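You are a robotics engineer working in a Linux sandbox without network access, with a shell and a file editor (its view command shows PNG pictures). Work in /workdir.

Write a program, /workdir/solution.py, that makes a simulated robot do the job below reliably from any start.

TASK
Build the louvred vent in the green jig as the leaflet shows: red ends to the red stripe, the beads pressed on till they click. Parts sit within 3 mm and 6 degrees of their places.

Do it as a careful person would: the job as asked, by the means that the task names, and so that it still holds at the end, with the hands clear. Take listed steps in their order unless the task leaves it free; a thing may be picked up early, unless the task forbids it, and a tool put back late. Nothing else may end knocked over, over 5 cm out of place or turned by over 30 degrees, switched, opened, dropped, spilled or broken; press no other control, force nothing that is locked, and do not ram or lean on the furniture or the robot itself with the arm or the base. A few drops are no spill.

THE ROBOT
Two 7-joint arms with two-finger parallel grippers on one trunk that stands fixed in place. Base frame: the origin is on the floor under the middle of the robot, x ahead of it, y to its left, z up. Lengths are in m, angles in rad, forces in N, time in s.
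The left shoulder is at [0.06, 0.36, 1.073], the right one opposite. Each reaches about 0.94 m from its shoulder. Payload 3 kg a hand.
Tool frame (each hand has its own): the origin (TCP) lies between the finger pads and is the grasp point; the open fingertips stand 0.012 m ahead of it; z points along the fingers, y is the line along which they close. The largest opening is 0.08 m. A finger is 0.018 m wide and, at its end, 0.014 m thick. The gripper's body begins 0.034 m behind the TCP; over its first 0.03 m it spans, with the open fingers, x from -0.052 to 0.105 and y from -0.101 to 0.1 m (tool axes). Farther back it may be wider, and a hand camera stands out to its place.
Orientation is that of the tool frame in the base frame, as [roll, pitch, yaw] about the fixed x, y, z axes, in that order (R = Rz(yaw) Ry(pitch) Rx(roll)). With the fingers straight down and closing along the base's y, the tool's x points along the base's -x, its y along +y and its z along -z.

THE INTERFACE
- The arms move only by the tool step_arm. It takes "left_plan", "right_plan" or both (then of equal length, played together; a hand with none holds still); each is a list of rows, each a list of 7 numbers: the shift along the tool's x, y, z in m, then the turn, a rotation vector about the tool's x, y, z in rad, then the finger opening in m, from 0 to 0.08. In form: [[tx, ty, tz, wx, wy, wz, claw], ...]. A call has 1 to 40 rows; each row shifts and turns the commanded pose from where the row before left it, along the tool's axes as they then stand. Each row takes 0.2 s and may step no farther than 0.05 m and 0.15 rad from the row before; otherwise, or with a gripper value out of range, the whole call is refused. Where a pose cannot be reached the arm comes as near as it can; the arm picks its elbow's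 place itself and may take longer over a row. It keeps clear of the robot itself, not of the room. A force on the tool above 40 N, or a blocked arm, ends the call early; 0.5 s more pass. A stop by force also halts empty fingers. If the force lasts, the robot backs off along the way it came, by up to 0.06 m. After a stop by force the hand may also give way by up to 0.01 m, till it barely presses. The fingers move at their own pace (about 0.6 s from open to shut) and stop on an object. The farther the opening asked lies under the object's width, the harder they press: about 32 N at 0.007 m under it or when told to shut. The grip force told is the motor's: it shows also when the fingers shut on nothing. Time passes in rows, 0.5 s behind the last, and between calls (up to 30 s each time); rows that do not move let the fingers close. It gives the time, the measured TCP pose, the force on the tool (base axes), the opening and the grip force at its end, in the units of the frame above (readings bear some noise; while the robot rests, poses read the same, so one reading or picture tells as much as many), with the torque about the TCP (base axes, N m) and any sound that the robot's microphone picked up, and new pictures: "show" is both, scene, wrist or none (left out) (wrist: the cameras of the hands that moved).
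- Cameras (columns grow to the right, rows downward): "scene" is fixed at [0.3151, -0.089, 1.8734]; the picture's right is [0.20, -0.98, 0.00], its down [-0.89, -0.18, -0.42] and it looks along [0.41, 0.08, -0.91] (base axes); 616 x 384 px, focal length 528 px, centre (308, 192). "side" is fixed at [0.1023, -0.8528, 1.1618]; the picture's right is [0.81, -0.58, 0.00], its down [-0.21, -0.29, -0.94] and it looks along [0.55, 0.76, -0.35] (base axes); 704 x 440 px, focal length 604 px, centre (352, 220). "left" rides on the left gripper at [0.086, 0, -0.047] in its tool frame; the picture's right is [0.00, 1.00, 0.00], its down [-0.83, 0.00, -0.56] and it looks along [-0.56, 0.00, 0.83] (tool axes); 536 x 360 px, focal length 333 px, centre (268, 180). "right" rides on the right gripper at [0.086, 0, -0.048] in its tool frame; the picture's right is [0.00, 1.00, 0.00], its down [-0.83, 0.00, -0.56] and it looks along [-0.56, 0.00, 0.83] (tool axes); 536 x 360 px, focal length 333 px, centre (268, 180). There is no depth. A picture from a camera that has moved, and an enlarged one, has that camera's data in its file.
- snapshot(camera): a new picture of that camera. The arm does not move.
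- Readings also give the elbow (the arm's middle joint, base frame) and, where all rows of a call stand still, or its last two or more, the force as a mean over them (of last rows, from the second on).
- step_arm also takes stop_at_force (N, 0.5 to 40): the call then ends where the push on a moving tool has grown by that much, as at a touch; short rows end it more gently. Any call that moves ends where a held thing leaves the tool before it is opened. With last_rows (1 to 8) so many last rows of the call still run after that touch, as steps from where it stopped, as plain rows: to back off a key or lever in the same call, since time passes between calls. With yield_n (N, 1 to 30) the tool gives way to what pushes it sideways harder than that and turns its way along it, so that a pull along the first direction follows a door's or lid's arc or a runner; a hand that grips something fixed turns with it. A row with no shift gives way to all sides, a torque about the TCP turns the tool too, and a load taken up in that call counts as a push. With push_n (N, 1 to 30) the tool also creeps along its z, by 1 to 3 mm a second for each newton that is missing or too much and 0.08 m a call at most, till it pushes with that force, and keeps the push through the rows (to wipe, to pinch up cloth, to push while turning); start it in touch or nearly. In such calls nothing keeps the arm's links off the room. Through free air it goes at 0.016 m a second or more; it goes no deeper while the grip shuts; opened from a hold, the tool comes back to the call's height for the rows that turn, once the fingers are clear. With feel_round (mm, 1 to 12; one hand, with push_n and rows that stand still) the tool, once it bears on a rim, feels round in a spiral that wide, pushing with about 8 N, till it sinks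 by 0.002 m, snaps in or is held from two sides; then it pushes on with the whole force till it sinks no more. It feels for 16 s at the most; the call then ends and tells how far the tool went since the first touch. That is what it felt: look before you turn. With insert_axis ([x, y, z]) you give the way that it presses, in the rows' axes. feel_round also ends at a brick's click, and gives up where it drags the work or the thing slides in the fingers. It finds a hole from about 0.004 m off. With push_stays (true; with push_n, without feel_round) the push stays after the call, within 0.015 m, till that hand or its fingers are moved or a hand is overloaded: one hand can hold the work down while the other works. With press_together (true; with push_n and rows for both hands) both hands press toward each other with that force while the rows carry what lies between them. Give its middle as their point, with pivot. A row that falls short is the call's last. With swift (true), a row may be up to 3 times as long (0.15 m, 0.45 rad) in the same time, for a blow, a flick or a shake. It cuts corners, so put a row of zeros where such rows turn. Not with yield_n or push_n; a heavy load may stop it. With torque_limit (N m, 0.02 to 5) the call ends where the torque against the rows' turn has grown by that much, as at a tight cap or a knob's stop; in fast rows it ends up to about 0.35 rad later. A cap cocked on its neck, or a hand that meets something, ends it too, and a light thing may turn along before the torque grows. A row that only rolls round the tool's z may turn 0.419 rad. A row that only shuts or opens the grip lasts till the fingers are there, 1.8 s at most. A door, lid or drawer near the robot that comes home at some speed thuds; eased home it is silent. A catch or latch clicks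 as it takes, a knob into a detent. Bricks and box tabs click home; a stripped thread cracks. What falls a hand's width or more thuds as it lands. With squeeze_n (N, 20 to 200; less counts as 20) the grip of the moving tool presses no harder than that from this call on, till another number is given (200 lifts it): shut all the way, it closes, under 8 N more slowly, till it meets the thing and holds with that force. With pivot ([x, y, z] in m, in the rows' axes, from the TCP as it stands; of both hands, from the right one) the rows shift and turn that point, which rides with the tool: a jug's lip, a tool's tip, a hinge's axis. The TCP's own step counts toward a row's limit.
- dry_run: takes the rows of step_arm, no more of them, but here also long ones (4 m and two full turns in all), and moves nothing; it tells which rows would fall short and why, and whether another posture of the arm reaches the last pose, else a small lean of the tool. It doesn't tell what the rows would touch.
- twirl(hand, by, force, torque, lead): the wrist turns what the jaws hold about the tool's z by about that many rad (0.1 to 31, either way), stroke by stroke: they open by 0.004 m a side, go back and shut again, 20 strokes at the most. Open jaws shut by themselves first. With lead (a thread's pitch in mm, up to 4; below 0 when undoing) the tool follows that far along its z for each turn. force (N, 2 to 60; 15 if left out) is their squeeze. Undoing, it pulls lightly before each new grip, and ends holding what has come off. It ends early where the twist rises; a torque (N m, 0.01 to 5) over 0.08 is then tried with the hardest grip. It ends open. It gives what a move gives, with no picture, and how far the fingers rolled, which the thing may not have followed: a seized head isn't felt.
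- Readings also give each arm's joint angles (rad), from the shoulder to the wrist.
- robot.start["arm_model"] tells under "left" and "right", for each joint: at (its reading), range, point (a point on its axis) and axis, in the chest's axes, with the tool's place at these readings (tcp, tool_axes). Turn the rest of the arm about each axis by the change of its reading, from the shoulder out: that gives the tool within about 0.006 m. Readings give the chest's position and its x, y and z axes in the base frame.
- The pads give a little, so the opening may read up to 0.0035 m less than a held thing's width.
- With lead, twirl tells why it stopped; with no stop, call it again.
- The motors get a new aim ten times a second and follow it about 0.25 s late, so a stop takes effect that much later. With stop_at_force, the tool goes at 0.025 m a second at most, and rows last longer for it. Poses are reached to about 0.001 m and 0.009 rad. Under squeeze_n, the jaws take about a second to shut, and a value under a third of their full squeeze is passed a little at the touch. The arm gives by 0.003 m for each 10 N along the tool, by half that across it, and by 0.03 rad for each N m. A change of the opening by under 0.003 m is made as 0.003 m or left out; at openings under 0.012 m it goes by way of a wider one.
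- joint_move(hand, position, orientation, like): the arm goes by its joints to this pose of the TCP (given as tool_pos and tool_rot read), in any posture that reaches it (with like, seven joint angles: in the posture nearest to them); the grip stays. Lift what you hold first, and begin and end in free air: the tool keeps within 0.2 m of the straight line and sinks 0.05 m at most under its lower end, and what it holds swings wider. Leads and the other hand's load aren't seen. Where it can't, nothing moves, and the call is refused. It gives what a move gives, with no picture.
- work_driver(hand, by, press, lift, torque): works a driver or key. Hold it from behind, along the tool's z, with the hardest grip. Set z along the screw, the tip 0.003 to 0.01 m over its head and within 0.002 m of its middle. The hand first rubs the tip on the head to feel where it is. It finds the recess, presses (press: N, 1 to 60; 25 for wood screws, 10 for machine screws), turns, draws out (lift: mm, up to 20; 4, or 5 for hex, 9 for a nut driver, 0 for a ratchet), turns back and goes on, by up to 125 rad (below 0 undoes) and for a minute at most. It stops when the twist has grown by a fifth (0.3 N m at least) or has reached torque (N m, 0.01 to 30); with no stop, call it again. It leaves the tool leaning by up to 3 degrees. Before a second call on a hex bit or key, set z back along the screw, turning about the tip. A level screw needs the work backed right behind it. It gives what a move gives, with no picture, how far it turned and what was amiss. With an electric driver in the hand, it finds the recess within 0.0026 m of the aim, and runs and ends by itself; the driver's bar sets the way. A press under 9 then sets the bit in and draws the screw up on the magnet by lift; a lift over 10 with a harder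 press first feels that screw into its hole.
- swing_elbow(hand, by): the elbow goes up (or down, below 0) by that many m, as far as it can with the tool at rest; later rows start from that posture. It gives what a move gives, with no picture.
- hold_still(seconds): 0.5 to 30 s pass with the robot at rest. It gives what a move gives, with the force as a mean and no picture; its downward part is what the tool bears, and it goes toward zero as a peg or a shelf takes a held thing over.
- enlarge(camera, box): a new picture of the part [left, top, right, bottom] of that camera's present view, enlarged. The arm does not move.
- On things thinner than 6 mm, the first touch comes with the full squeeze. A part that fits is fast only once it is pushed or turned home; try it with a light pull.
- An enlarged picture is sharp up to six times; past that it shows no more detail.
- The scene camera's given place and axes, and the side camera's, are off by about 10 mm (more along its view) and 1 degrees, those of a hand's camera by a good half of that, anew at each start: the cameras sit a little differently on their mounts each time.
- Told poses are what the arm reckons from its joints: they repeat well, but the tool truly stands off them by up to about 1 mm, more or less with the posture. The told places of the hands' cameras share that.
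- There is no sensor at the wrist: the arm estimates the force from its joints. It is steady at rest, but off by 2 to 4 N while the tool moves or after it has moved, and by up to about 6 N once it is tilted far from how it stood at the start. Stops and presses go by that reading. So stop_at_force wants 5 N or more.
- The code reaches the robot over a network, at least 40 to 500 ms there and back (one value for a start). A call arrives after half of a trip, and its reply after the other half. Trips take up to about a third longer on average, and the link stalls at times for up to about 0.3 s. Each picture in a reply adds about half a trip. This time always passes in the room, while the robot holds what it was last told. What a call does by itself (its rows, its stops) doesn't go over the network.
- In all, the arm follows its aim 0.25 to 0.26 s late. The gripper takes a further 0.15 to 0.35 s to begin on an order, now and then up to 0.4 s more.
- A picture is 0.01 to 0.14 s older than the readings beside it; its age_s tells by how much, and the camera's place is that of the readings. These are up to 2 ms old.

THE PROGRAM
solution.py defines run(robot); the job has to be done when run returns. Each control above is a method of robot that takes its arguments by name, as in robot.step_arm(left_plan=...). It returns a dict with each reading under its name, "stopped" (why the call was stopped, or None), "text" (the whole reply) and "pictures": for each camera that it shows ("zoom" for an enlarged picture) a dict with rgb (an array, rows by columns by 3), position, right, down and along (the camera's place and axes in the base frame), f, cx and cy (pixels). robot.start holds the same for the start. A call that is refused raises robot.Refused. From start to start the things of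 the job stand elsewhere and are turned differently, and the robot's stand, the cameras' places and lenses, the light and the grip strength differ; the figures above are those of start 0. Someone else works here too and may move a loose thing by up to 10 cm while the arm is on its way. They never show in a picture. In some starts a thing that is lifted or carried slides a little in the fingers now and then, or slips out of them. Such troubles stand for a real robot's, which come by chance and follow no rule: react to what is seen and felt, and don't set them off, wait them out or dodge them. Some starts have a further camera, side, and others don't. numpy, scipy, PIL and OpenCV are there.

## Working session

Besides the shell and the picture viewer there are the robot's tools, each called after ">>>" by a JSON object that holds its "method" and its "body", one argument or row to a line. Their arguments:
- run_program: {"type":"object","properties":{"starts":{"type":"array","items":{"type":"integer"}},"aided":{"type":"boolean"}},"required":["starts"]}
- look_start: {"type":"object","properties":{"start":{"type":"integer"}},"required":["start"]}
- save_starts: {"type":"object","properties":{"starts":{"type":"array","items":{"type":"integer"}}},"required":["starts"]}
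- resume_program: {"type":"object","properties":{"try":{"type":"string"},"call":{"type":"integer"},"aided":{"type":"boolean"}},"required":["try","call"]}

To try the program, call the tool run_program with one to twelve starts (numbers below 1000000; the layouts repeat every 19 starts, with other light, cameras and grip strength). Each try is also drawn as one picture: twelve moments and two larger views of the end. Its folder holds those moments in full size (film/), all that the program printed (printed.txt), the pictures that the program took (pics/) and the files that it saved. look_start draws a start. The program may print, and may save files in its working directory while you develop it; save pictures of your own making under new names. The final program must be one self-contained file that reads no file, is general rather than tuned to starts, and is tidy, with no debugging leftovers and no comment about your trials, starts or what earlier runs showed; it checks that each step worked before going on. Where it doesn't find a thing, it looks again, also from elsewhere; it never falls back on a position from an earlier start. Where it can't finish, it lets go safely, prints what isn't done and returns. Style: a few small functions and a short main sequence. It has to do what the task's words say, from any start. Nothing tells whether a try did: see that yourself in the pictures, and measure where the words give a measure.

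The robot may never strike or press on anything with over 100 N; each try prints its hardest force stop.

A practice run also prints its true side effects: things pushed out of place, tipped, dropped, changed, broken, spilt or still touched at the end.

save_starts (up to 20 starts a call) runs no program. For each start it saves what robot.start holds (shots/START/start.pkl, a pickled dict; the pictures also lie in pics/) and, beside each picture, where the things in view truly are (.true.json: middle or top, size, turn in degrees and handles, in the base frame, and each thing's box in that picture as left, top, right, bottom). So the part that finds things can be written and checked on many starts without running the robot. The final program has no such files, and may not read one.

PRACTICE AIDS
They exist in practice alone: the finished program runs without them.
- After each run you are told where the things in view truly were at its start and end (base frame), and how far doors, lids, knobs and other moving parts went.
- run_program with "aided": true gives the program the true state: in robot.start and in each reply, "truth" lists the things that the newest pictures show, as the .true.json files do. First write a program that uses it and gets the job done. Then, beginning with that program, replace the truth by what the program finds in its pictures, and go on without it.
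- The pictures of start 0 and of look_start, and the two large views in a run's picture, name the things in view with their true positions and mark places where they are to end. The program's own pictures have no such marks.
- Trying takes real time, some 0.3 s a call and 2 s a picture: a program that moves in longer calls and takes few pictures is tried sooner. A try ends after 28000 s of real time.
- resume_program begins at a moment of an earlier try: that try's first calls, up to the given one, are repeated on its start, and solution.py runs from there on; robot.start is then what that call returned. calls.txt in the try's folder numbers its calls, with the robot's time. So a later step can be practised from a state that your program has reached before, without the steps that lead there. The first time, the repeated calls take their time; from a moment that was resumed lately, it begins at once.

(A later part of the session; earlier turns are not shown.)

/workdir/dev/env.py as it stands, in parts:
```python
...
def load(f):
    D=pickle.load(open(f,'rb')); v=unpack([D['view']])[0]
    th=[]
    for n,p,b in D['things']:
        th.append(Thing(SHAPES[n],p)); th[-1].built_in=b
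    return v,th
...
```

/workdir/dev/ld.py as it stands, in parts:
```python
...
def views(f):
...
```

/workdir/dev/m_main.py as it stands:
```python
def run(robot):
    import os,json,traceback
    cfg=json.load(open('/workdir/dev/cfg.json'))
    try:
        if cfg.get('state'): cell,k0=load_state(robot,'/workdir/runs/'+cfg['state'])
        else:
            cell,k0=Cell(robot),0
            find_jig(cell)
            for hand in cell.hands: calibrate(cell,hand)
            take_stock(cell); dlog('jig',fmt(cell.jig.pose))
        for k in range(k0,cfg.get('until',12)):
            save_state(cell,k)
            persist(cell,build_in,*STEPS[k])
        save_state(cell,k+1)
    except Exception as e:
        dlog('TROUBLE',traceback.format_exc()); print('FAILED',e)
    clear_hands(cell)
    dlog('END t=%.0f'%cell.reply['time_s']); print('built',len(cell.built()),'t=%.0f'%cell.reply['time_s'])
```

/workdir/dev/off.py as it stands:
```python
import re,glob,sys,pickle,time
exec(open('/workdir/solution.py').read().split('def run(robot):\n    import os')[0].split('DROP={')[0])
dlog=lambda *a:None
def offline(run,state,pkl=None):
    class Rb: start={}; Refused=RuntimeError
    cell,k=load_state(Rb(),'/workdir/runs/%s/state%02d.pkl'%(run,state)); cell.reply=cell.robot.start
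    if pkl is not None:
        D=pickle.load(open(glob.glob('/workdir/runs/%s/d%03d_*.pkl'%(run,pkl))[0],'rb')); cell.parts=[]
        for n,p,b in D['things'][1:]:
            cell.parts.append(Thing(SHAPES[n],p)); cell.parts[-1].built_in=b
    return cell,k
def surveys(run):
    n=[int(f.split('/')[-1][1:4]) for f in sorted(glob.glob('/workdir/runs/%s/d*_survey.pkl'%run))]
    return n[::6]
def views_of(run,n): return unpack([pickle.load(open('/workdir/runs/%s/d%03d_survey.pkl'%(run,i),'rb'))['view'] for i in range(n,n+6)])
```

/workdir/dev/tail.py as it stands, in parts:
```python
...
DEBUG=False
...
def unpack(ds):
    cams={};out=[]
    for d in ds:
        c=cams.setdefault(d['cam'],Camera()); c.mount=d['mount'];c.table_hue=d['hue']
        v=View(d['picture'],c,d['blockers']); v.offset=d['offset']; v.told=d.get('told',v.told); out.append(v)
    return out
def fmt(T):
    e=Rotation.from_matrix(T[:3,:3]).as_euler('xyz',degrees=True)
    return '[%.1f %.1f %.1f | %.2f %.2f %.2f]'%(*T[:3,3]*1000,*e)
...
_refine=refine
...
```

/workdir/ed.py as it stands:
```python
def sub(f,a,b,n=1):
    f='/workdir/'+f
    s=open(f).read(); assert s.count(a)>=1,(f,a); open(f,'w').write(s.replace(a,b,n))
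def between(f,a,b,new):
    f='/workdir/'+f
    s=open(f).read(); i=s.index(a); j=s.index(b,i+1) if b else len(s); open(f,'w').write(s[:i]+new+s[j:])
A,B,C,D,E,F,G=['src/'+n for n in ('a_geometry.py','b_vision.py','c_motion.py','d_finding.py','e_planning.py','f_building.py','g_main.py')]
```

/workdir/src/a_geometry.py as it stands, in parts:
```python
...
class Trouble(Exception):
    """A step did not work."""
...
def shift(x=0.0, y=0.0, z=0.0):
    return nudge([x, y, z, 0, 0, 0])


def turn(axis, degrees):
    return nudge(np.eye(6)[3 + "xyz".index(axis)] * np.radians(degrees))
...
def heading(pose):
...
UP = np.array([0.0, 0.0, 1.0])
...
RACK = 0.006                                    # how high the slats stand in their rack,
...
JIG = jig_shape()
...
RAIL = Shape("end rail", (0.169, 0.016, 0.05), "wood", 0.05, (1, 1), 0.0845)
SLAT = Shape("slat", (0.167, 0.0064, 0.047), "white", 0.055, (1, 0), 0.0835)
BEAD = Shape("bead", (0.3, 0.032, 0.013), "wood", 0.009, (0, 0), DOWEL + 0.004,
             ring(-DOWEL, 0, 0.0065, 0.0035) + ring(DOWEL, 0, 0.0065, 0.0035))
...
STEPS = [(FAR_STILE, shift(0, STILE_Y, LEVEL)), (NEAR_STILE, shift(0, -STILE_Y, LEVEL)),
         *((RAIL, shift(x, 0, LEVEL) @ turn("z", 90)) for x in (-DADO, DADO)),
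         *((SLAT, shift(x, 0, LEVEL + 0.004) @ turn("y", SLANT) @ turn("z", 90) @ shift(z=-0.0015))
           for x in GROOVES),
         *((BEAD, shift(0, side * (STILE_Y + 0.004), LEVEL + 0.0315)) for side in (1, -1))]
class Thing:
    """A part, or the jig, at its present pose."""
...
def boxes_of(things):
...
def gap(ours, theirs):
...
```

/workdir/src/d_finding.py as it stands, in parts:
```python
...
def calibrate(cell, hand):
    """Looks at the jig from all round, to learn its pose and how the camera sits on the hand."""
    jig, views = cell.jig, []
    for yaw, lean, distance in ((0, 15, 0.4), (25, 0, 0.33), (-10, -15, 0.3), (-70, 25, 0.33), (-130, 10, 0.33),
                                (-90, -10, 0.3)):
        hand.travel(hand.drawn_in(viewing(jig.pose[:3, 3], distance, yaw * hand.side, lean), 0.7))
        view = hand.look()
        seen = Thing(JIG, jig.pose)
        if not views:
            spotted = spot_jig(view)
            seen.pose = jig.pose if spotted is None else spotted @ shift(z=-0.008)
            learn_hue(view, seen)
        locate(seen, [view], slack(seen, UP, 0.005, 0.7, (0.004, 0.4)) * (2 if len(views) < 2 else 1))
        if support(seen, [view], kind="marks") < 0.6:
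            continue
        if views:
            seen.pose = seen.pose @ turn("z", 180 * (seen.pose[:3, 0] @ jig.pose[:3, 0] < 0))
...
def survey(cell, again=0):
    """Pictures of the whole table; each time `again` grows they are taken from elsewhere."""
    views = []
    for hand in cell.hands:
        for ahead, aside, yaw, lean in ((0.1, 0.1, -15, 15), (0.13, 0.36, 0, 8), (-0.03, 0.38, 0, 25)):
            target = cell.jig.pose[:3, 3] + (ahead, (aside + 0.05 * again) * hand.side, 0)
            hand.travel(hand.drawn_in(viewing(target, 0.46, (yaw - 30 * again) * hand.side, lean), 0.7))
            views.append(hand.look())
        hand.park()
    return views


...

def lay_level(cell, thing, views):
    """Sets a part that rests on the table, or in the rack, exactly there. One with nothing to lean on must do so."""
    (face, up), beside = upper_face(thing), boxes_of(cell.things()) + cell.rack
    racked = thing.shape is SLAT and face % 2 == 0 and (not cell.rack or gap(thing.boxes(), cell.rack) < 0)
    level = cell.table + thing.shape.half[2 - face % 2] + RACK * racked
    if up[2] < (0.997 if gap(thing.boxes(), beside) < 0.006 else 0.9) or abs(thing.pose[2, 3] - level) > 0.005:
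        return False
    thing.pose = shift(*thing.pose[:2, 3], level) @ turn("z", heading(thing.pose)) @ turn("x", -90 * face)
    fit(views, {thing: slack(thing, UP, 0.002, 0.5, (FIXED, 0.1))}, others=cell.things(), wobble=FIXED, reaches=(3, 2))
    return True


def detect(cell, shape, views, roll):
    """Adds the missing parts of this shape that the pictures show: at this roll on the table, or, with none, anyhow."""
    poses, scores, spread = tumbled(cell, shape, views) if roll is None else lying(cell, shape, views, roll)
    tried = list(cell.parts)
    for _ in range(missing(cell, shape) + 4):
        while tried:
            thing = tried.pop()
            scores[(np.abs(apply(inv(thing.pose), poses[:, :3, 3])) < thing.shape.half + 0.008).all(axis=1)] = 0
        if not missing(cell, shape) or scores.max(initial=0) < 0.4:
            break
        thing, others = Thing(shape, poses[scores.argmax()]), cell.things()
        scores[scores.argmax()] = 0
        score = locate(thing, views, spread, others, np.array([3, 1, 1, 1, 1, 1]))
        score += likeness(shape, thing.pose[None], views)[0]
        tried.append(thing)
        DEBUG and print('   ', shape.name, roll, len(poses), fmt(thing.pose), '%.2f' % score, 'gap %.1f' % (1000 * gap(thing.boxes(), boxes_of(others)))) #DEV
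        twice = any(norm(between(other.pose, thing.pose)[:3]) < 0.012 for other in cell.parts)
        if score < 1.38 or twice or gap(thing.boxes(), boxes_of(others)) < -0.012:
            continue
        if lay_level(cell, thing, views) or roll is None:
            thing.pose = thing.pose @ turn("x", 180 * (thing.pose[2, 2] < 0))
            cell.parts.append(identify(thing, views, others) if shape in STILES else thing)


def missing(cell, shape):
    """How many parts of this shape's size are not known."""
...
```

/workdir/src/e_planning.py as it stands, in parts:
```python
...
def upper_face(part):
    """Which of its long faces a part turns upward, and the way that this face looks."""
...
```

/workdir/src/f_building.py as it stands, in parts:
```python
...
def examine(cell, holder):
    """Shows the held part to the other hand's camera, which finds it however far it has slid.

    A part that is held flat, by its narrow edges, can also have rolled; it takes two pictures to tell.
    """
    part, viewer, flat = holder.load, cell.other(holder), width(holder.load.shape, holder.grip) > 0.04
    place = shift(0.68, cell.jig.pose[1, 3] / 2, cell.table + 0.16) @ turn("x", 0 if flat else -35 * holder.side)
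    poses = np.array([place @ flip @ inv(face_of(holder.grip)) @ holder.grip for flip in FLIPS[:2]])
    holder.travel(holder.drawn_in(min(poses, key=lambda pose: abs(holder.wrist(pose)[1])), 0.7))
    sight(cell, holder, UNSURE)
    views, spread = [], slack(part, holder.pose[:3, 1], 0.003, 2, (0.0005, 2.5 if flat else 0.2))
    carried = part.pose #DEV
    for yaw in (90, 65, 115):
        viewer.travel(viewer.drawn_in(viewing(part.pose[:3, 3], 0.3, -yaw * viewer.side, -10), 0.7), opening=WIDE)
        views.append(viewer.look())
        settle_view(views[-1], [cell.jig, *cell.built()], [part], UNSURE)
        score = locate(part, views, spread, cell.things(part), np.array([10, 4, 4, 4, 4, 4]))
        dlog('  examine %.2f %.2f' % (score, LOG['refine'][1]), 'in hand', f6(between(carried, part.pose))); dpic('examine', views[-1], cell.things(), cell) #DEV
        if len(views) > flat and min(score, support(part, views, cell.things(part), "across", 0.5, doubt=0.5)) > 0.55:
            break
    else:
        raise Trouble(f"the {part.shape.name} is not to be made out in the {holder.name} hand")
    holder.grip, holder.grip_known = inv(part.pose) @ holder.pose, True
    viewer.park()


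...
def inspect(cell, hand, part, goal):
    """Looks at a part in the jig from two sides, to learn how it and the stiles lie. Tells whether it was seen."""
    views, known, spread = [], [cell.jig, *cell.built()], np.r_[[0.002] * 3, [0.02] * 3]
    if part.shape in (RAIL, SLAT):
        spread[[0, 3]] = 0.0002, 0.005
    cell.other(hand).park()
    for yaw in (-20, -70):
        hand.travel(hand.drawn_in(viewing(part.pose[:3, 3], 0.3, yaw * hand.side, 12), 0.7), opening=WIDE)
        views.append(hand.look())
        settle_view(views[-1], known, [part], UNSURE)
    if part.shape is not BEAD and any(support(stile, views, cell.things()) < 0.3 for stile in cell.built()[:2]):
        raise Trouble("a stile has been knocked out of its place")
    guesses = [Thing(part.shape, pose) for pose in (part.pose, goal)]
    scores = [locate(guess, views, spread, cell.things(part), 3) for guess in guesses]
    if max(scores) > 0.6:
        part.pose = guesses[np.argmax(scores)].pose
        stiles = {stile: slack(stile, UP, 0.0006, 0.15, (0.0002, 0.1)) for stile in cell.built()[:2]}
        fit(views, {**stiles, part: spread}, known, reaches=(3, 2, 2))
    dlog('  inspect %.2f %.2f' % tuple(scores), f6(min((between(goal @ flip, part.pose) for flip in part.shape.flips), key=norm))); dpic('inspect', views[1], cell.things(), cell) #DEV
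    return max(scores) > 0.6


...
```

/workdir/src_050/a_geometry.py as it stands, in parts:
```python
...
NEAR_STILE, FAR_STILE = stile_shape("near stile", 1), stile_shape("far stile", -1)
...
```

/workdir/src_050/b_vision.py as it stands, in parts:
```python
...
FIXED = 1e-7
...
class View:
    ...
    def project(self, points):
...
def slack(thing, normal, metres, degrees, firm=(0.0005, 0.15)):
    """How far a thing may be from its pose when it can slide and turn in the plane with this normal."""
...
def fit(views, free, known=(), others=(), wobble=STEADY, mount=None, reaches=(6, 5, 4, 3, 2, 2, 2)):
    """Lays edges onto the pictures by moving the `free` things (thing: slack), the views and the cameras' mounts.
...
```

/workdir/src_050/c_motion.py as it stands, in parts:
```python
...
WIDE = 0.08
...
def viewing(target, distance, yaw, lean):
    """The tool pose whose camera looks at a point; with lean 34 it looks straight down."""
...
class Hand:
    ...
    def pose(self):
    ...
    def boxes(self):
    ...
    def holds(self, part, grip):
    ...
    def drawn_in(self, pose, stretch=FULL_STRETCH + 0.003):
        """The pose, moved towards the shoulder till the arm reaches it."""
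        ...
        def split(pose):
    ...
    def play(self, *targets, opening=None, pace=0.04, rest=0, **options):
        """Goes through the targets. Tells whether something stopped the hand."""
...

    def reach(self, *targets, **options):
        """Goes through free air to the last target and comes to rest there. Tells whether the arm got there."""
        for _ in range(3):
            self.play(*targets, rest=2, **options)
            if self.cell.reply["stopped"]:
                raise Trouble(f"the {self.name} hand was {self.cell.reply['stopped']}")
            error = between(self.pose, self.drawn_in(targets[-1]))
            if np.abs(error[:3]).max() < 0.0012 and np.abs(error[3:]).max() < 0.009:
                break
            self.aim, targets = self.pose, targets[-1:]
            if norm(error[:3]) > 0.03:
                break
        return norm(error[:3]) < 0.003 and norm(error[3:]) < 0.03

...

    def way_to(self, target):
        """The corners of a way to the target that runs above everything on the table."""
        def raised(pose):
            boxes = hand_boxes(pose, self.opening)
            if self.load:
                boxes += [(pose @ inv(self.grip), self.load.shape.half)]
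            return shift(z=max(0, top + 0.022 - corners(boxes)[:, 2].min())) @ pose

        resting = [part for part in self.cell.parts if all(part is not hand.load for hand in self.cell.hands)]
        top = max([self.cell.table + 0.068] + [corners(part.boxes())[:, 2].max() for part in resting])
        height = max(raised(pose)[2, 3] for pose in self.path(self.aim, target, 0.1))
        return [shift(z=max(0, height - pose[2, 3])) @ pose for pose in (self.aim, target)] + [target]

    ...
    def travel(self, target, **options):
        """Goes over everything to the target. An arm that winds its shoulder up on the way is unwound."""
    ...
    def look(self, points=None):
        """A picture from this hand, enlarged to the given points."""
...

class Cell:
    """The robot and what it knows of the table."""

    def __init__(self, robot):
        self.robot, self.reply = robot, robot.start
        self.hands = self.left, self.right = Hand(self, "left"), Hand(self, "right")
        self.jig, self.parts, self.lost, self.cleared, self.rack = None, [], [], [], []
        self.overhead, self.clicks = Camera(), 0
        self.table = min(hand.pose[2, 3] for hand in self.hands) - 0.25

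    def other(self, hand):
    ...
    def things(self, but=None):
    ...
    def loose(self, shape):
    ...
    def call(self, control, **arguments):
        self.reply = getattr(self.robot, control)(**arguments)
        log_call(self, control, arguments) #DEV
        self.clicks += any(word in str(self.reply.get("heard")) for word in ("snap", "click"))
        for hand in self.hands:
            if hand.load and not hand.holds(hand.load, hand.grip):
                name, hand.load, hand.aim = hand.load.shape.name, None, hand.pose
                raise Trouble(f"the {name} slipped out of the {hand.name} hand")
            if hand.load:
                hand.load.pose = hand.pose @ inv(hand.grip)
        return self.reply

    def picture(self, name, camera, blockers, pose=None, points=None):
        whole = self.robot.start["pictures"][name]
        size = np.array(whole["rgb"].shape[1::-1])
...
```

View /workdir/t_a.png

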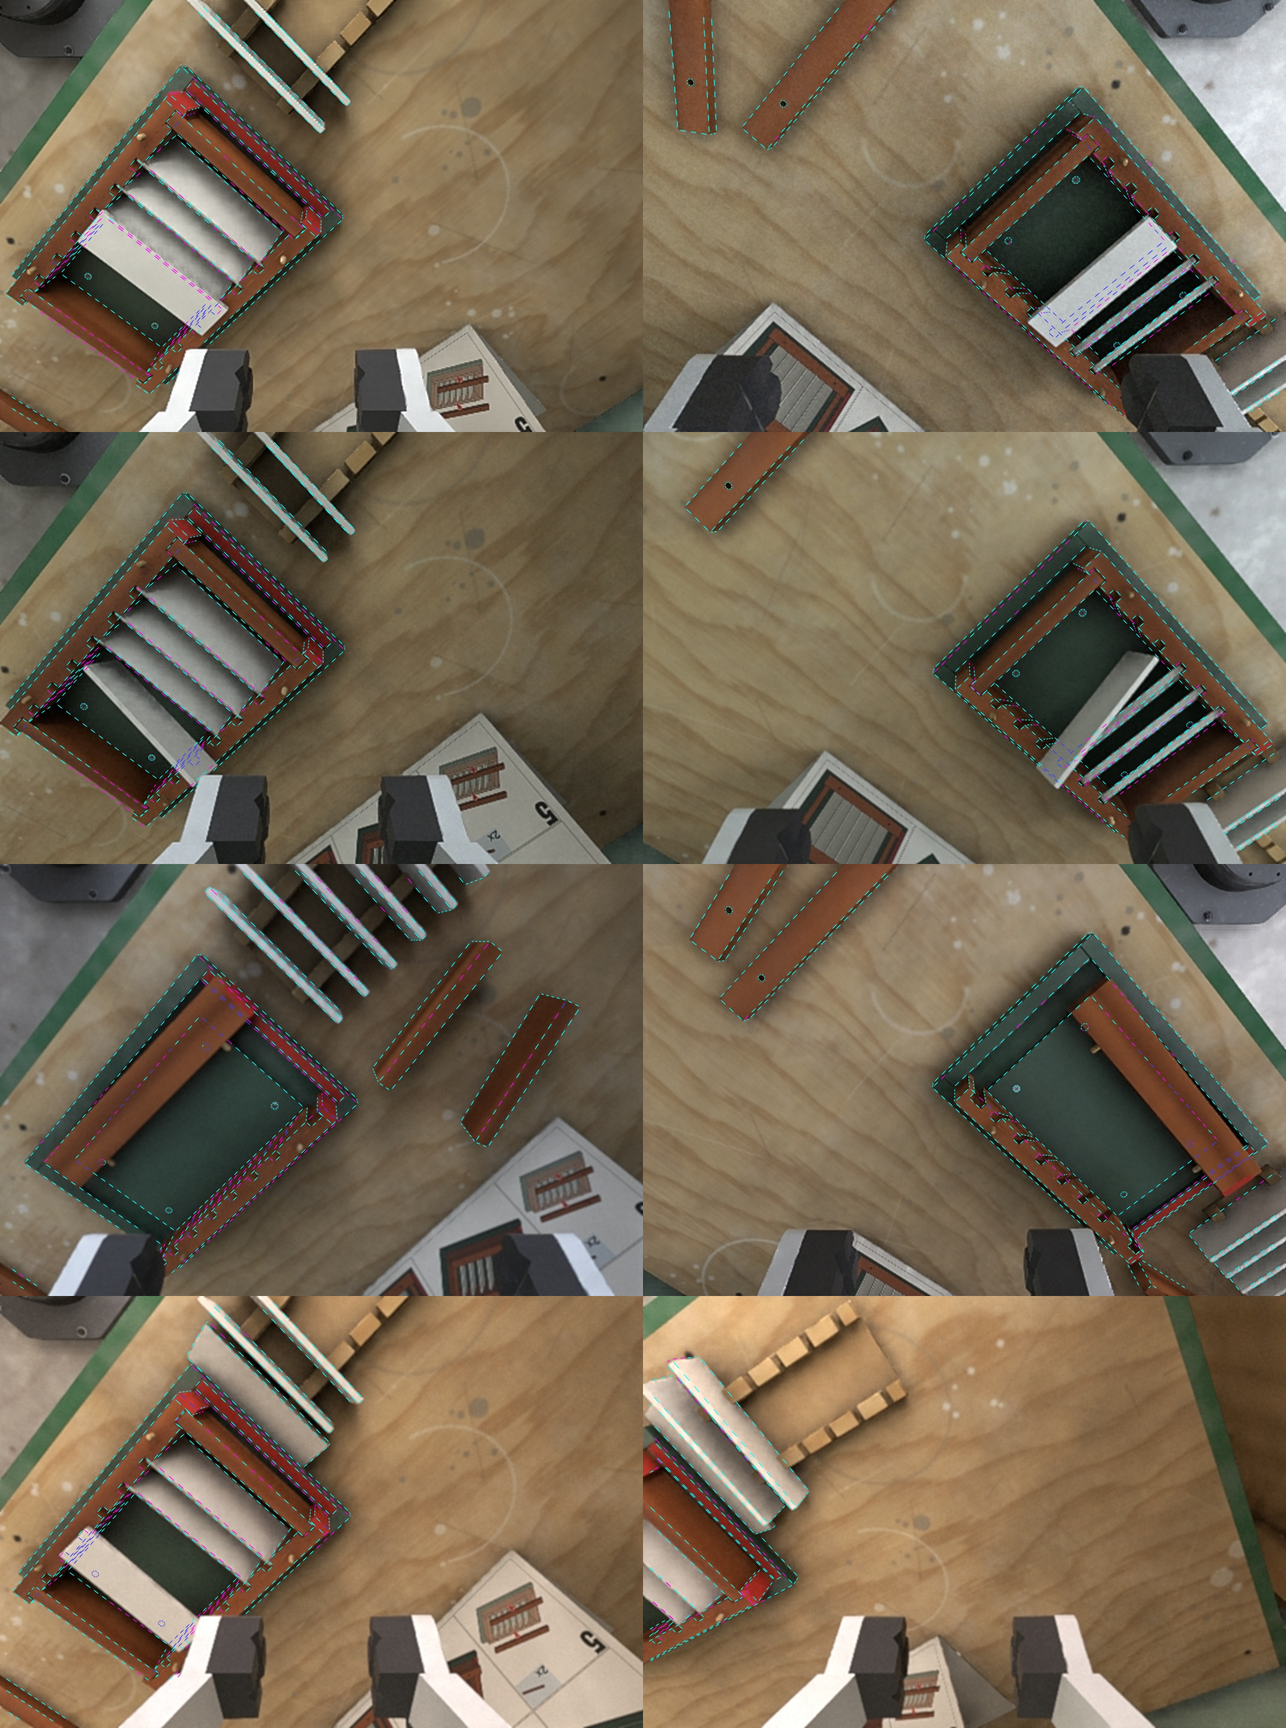

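```bash
cd /workdir; cat > e4.py <<'EOF'
from ed import *
sub(C,'''            if hand.load and not hand.holds(hand.load, hand.grip):
                name, hand.load, hand.aim = hand.load.shape.name, None, hand.pose
                raise Trouble(f"the {name} slipped out of the {hand.name} hand")
            if hand.load:
                hand.load.pose = hand.pose @ inv(hand.grip)
''','''            if hand.load:
                hand.load.pose = hand.pose @ inv(hand.grip)
            if hand.load and not hand.holds(hand.load, hand.grip):
                name, hand.load, hand.aim = hand.load.shape.name, None, hand.pose
                raise Trouble(f"the {name} slipped out of the {hand.name} hand")
''')
between(C,'''    def reach(self''','''    def way_to''','''    def reach(self, *targets, within=0.003, **options):
        """Goes through free air to the last target and comes to rest there. Tells whether the arm got there."""
        for _ in range(3):
            self.play(*targets, rest=2, **options)
            if self.cell.reply["stopped"]:
                raise Trouble(f"the {self.name} hand was {self.cell.reply['stopped']}")
            error = between(self.pose, self.drawn_in(targets[-1]))
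            if np.abs(error[:3]).max() < 0.4 * within and np.abs(error[3:]).max() < 3 * within:
                break
            self.aim, targets = self.pose, targets[-1:]
            if norm(error[:3]) > 0.03:
                break
        return norm(error[:3]) < within and norm(error[3:]) < 10 * within

    def move(self, *targets, **options):
        if not self.reach(*targets, **options):
            raise Trouble(f"the {self.name} hand falls short")

''')
sub(C,'''

class Cell:''','''
    def look_from(self, target, distance, yaw, lean):
        """A picture of the target from about this direction; yaw counts outward for either hand."""
        self.travel(self.drawn_in(viewing(target, distance, yaw * self.side, lean), 0.7), opening=WIDE, within=0.05)
        return self.look()


class Cell:''')
sub(D,'''        hand.travel(hand.drawn_in(viewing(jig.pose[:3, 3], distance, yaw * hand.side, lean), 0.7))
        view = hand.look()
        seen = Thing(JIG, jig.pose)
''','''        view, seen = hand.look_from(jig.pose[:3, 3], distance, yaw, lean), Thing(JIG, jig.pose)
''')
sub(D,'''            hand.travel(hand.drawn_in(viewing(target, 0.46, (yaw - 30 * again) * hand.side, lean), 0.7))
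            views.append(hand.look())
''','''            views.append(hand.look_from(target, 0.46, yaw - 30 * again, lean))
''')
sub(F,'''        viewer.travel(viewer.drawn_in(viewing(part.pose[:3, 3], 0.3, -yaw * viewer.side, -10), 0.7), opening=WIDE)
        views.append(viewer.look())
''','''        views.append(viewer.look_from(part.pose[:3, 3], 0.34 if flat else 0.3, -yaw, -10))
''')
sub(F,'''        hand.travel(hand.drawn_in(viewing(part.pose[:3, 3], 0.3, yaw * hand.side, 12), 0.7), opening=WIDE)
        views.append(hand.look())
''','''        views.append(hand.look_from(part.pose[:3, 3], 0.3, yaw, 12))
''')
sub(D,'''        if lay_level(cell, thing, views) or roll is None:
''','''        if lay_level(cell, thing, views) or roll is None and leans(cell, thing):
''')
between(D,'def lay_level','def detect','''def leans(cell, thing):
    return gap(thing.boxes(), boxes_of(cell.things()) + cell.rack) < 0.005


def lay_level(cell, thing, views):
    """Sets a part that rests on the table, or in the rack, exactly there. Tells whether it does."""
    face, up = upper_face(thing)
    racked = thing.shape is SLAT and face % 2 == 0 and (not cell.rack or gap(thing.boxes(), cell.rack) < 0)
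    level = cell.table + thing.shape.half[2 - face % 2] + RACK * racked
    if up[2] < (0.997 if leans(cell, thing) else 0.9) or abs(thing.pose[2, 3] - level) > 0.005:
        return False
    thing.pose = shift(*thing.pose[:2, 3], level) @ turn("z", heading(thing.pose)) @ turn("x", -90 * face)
    fit(views, {thing: slack(thing, UP, 0.002, 0.5, (FIXED, 0.1))}, others=cell.things(), wobble=FIXED, reaches=(3, 2))
    return True


''')
EOF
python3 e4.py; ./build.sh dev/m_main.py; grep -n "look(" src/*.py; grep -n "points" src/c_motion.py
cat > t14.py <<'EOF'
exec(open('dev/off.py').read())
import itertools
NEAR=int(sys.argv[1]); DEBUG=len(sys.argv)>3
cases=[]
for d in sorted(glob.glob('runs/%s*'%sys.argv[2])):
    run=d[5:]; S=surveys(run); i=0; drop=None
    for l in open(d+'/log.txt'):
        if '== step' in l: st=int(l.split('step')[1].split()[0])
        if 'DROP' in l: drop=[float(x)/1000 for x in l.split('[')[2].split()[:3]]; left=2
        if 'parts ' in l and 'gone' in l and ('[(' in l):
            if drop and left: cases.append((run,st,S[i],drop,left==2)); left-=1
            if 'parts 12' in l: drop=None
            i+=1
for run,st,n,drop,first in cases:
    cell,k=offline(run,st); views=views_of(run,n); shape=STEPS[k][0]
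    survey=lambda *a:views
    log=open('runs/%s/log.txt'%run).read().split('== step %d'%st)[1]
    D=pickle.load(open(sorted(f for f in glob.glob('runs/%s/d*_pick.pkl'%run) if int(f.split('/')[-1][1:4])<n)[-1],'rb')); v=unpack([D['view']])[0]
    part=min(cell.loose(shape),key=lambda p:np.hypot(*(v.project(p.pose[None,:3,3])[0]-v.size/2)*(1,0.2)))
    part.pose=shift(*drop); old=list(cell.parts)
    t=time.time()
    gone=[p for p in cell.parts if not p.built_in and min(_refine(p,views,slack(p,UP,0.002,0.5,(FIXED,0.1)),cell.things(p)))<0.55]
    cell.parts=[p for p in cell.parts if p not in gone]; cell.lost=gone if NEAR else []
    for roll,sh in itertools.product((None,0,90),(NEAR_STILE,BEAD,RAIL,SLAT)):
        if missing(cell,sh): detect(cell,sh,views,roll)
    print(run,st,n,'gone',len(gone),[(p.shape.name,fmt(p.pose)) for p in cell.parts if p not in old],'%.0fs'%(time.time()-t),flush=True)
EOF
python3 t14.py 1 052 > o1.txt & python3 t14.py 0 052 > o2.txt; wait; cat o1.txt; echo; cat o2.txt
```

```text
src/c_motion.py:172:    def look(self, points=None):
src/c_motion.py:180:        return self.look()
src/d_finding.py:29:            pose = spot_jig(hand.look())
src/d_finding.py:59:    near, tips = hand.look(), Thing(FINGERTIPS, hand.pose)
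src/f_building.py:46:    view = hand.look()
src/f_building.py:66:    part, view = hand.load, hand.look()
172:    def look(self, points=None):
173:        """A picture from this hand, enlarged to the given points."""
175:        return self.cell.picture(self.name, self.camera, blockers, self.pose @ LENS @ turn("z", 90), points)
217:    def picture(self, name, camera, blockers, pose=None, points=None):
220:        if points is not None:
221:            local = apply(inv(pose @ nudge(camera.mount)), points)
052_start67 1 7 gone 1 [('near stile', '[641.3 -27.9 751.0 | -90.42 0.03 -92.05]')] 8s
052_start67 1 13 gone 1 [] 12s
052_start72 0 2 gone 2 [('end rail', '[878.0 -89.8 730.0 | -90.00 -0.02 86.78]')] 24s
052_start72 0 8 gone 2 [('end rail', '[877.9 -89.5 730.0 | -89.99 -0.05 87.01]')] 19s

052_start67 1 7 gone 1 [('near stile', '[641.3 -27.9 751.0 | -90.42 0.03 -92.05]')] 8s
052_start67 1 13 gone 1 [] 13s
052_start72 0 2 gone 2 [('end rail', '[877.8 -90.0 730.0 | 89.99 -0.01 86.82]')] 20s
052_start72 0 8 gone 2 [('far stile', '[818.3 -173.2 750.2 | -89.95 -0.39 -87.74]'), ('end rail', '[877.8 -89.5 730.0 | -89.99 -0.05 86.87]')] 15sTraceback (most recent call last):
  File "/workdir/t14.py", line 18, in <module>
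    D=pickle.load(open(sorted(f for f in glob.glob('runs/%s/d*_pick.pkl'%run) if int(f.split('/')[-1][1:4])<n)[-1],'rb')); v=unpack([D['view']])[0]
                       ~~~~~~~~~~~~~~~~~~~~~~~~~~~~~~~~~~~~~~~~~~~~~~~~~~~~~~~~~~~~~~~~~~~~~~~~~~~~~~~~~~~~~~~^^^^
IndexError: list index out of range
Traceback (most recent call last):
  File "/workdir/t14.py", line 18, in <module>
    D=pickle.load(open(sorted(f for f in glob.glob('runs/%s/d*_pick.pkl'%run) if int(f.split('/')[-1][1:4])<n)[-1],'rb')); v=unpack([D['view']])[0]
                       ~~~~~~~~~~~~~~~~~~~~~~~~~~~~~~~~~~~~~~~~~~~~~~~~~~~~~~~~~~~~~~~~~~~~~~~~~~~~~~~~~~~~~~~^^^^
IndexError: list index out of range
```

```bash
cd /workdir; ls; wc -l src/*.py; cat build.sh; cat dev/cfg.json
```

```text
__pycache__
b_old.py
build.sh
dev
dr.py
e1.py
e2.py
e3.py
e4.py
ed.py
lg.sh
mont.py
o1.txt
o10.pkl
o2.txt
pics
runs
shots
show.sh
sm.sh
solution.py
src
src_020
src_024
src_050
start0
sur
sur2
t.py
t10.py
t11.py
t12.py
t13.py
t14.py
t2.py
t3.py
t4.py
t5.py
t6.py
t7.py
t8.py
t9.py
t_0.png
t_4.png
t_a.png
tools_m.py
  219 src/a_geometry.py
  280 src/b_vision.py
  229 src/c_motion.py
  194 src/d_finding.py
  159 src/e_planning.py
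  359 src/f_building.py
   19 src/g_main.py
 1459 total
#!/bin/bash
# usage: build.sh main.py
cd /workdir; cat src/*.py dev/tail.py $1 > solution.py; python3 -m py_compile solution.py
{"until":12,"p":[0.2,0.6]}
```

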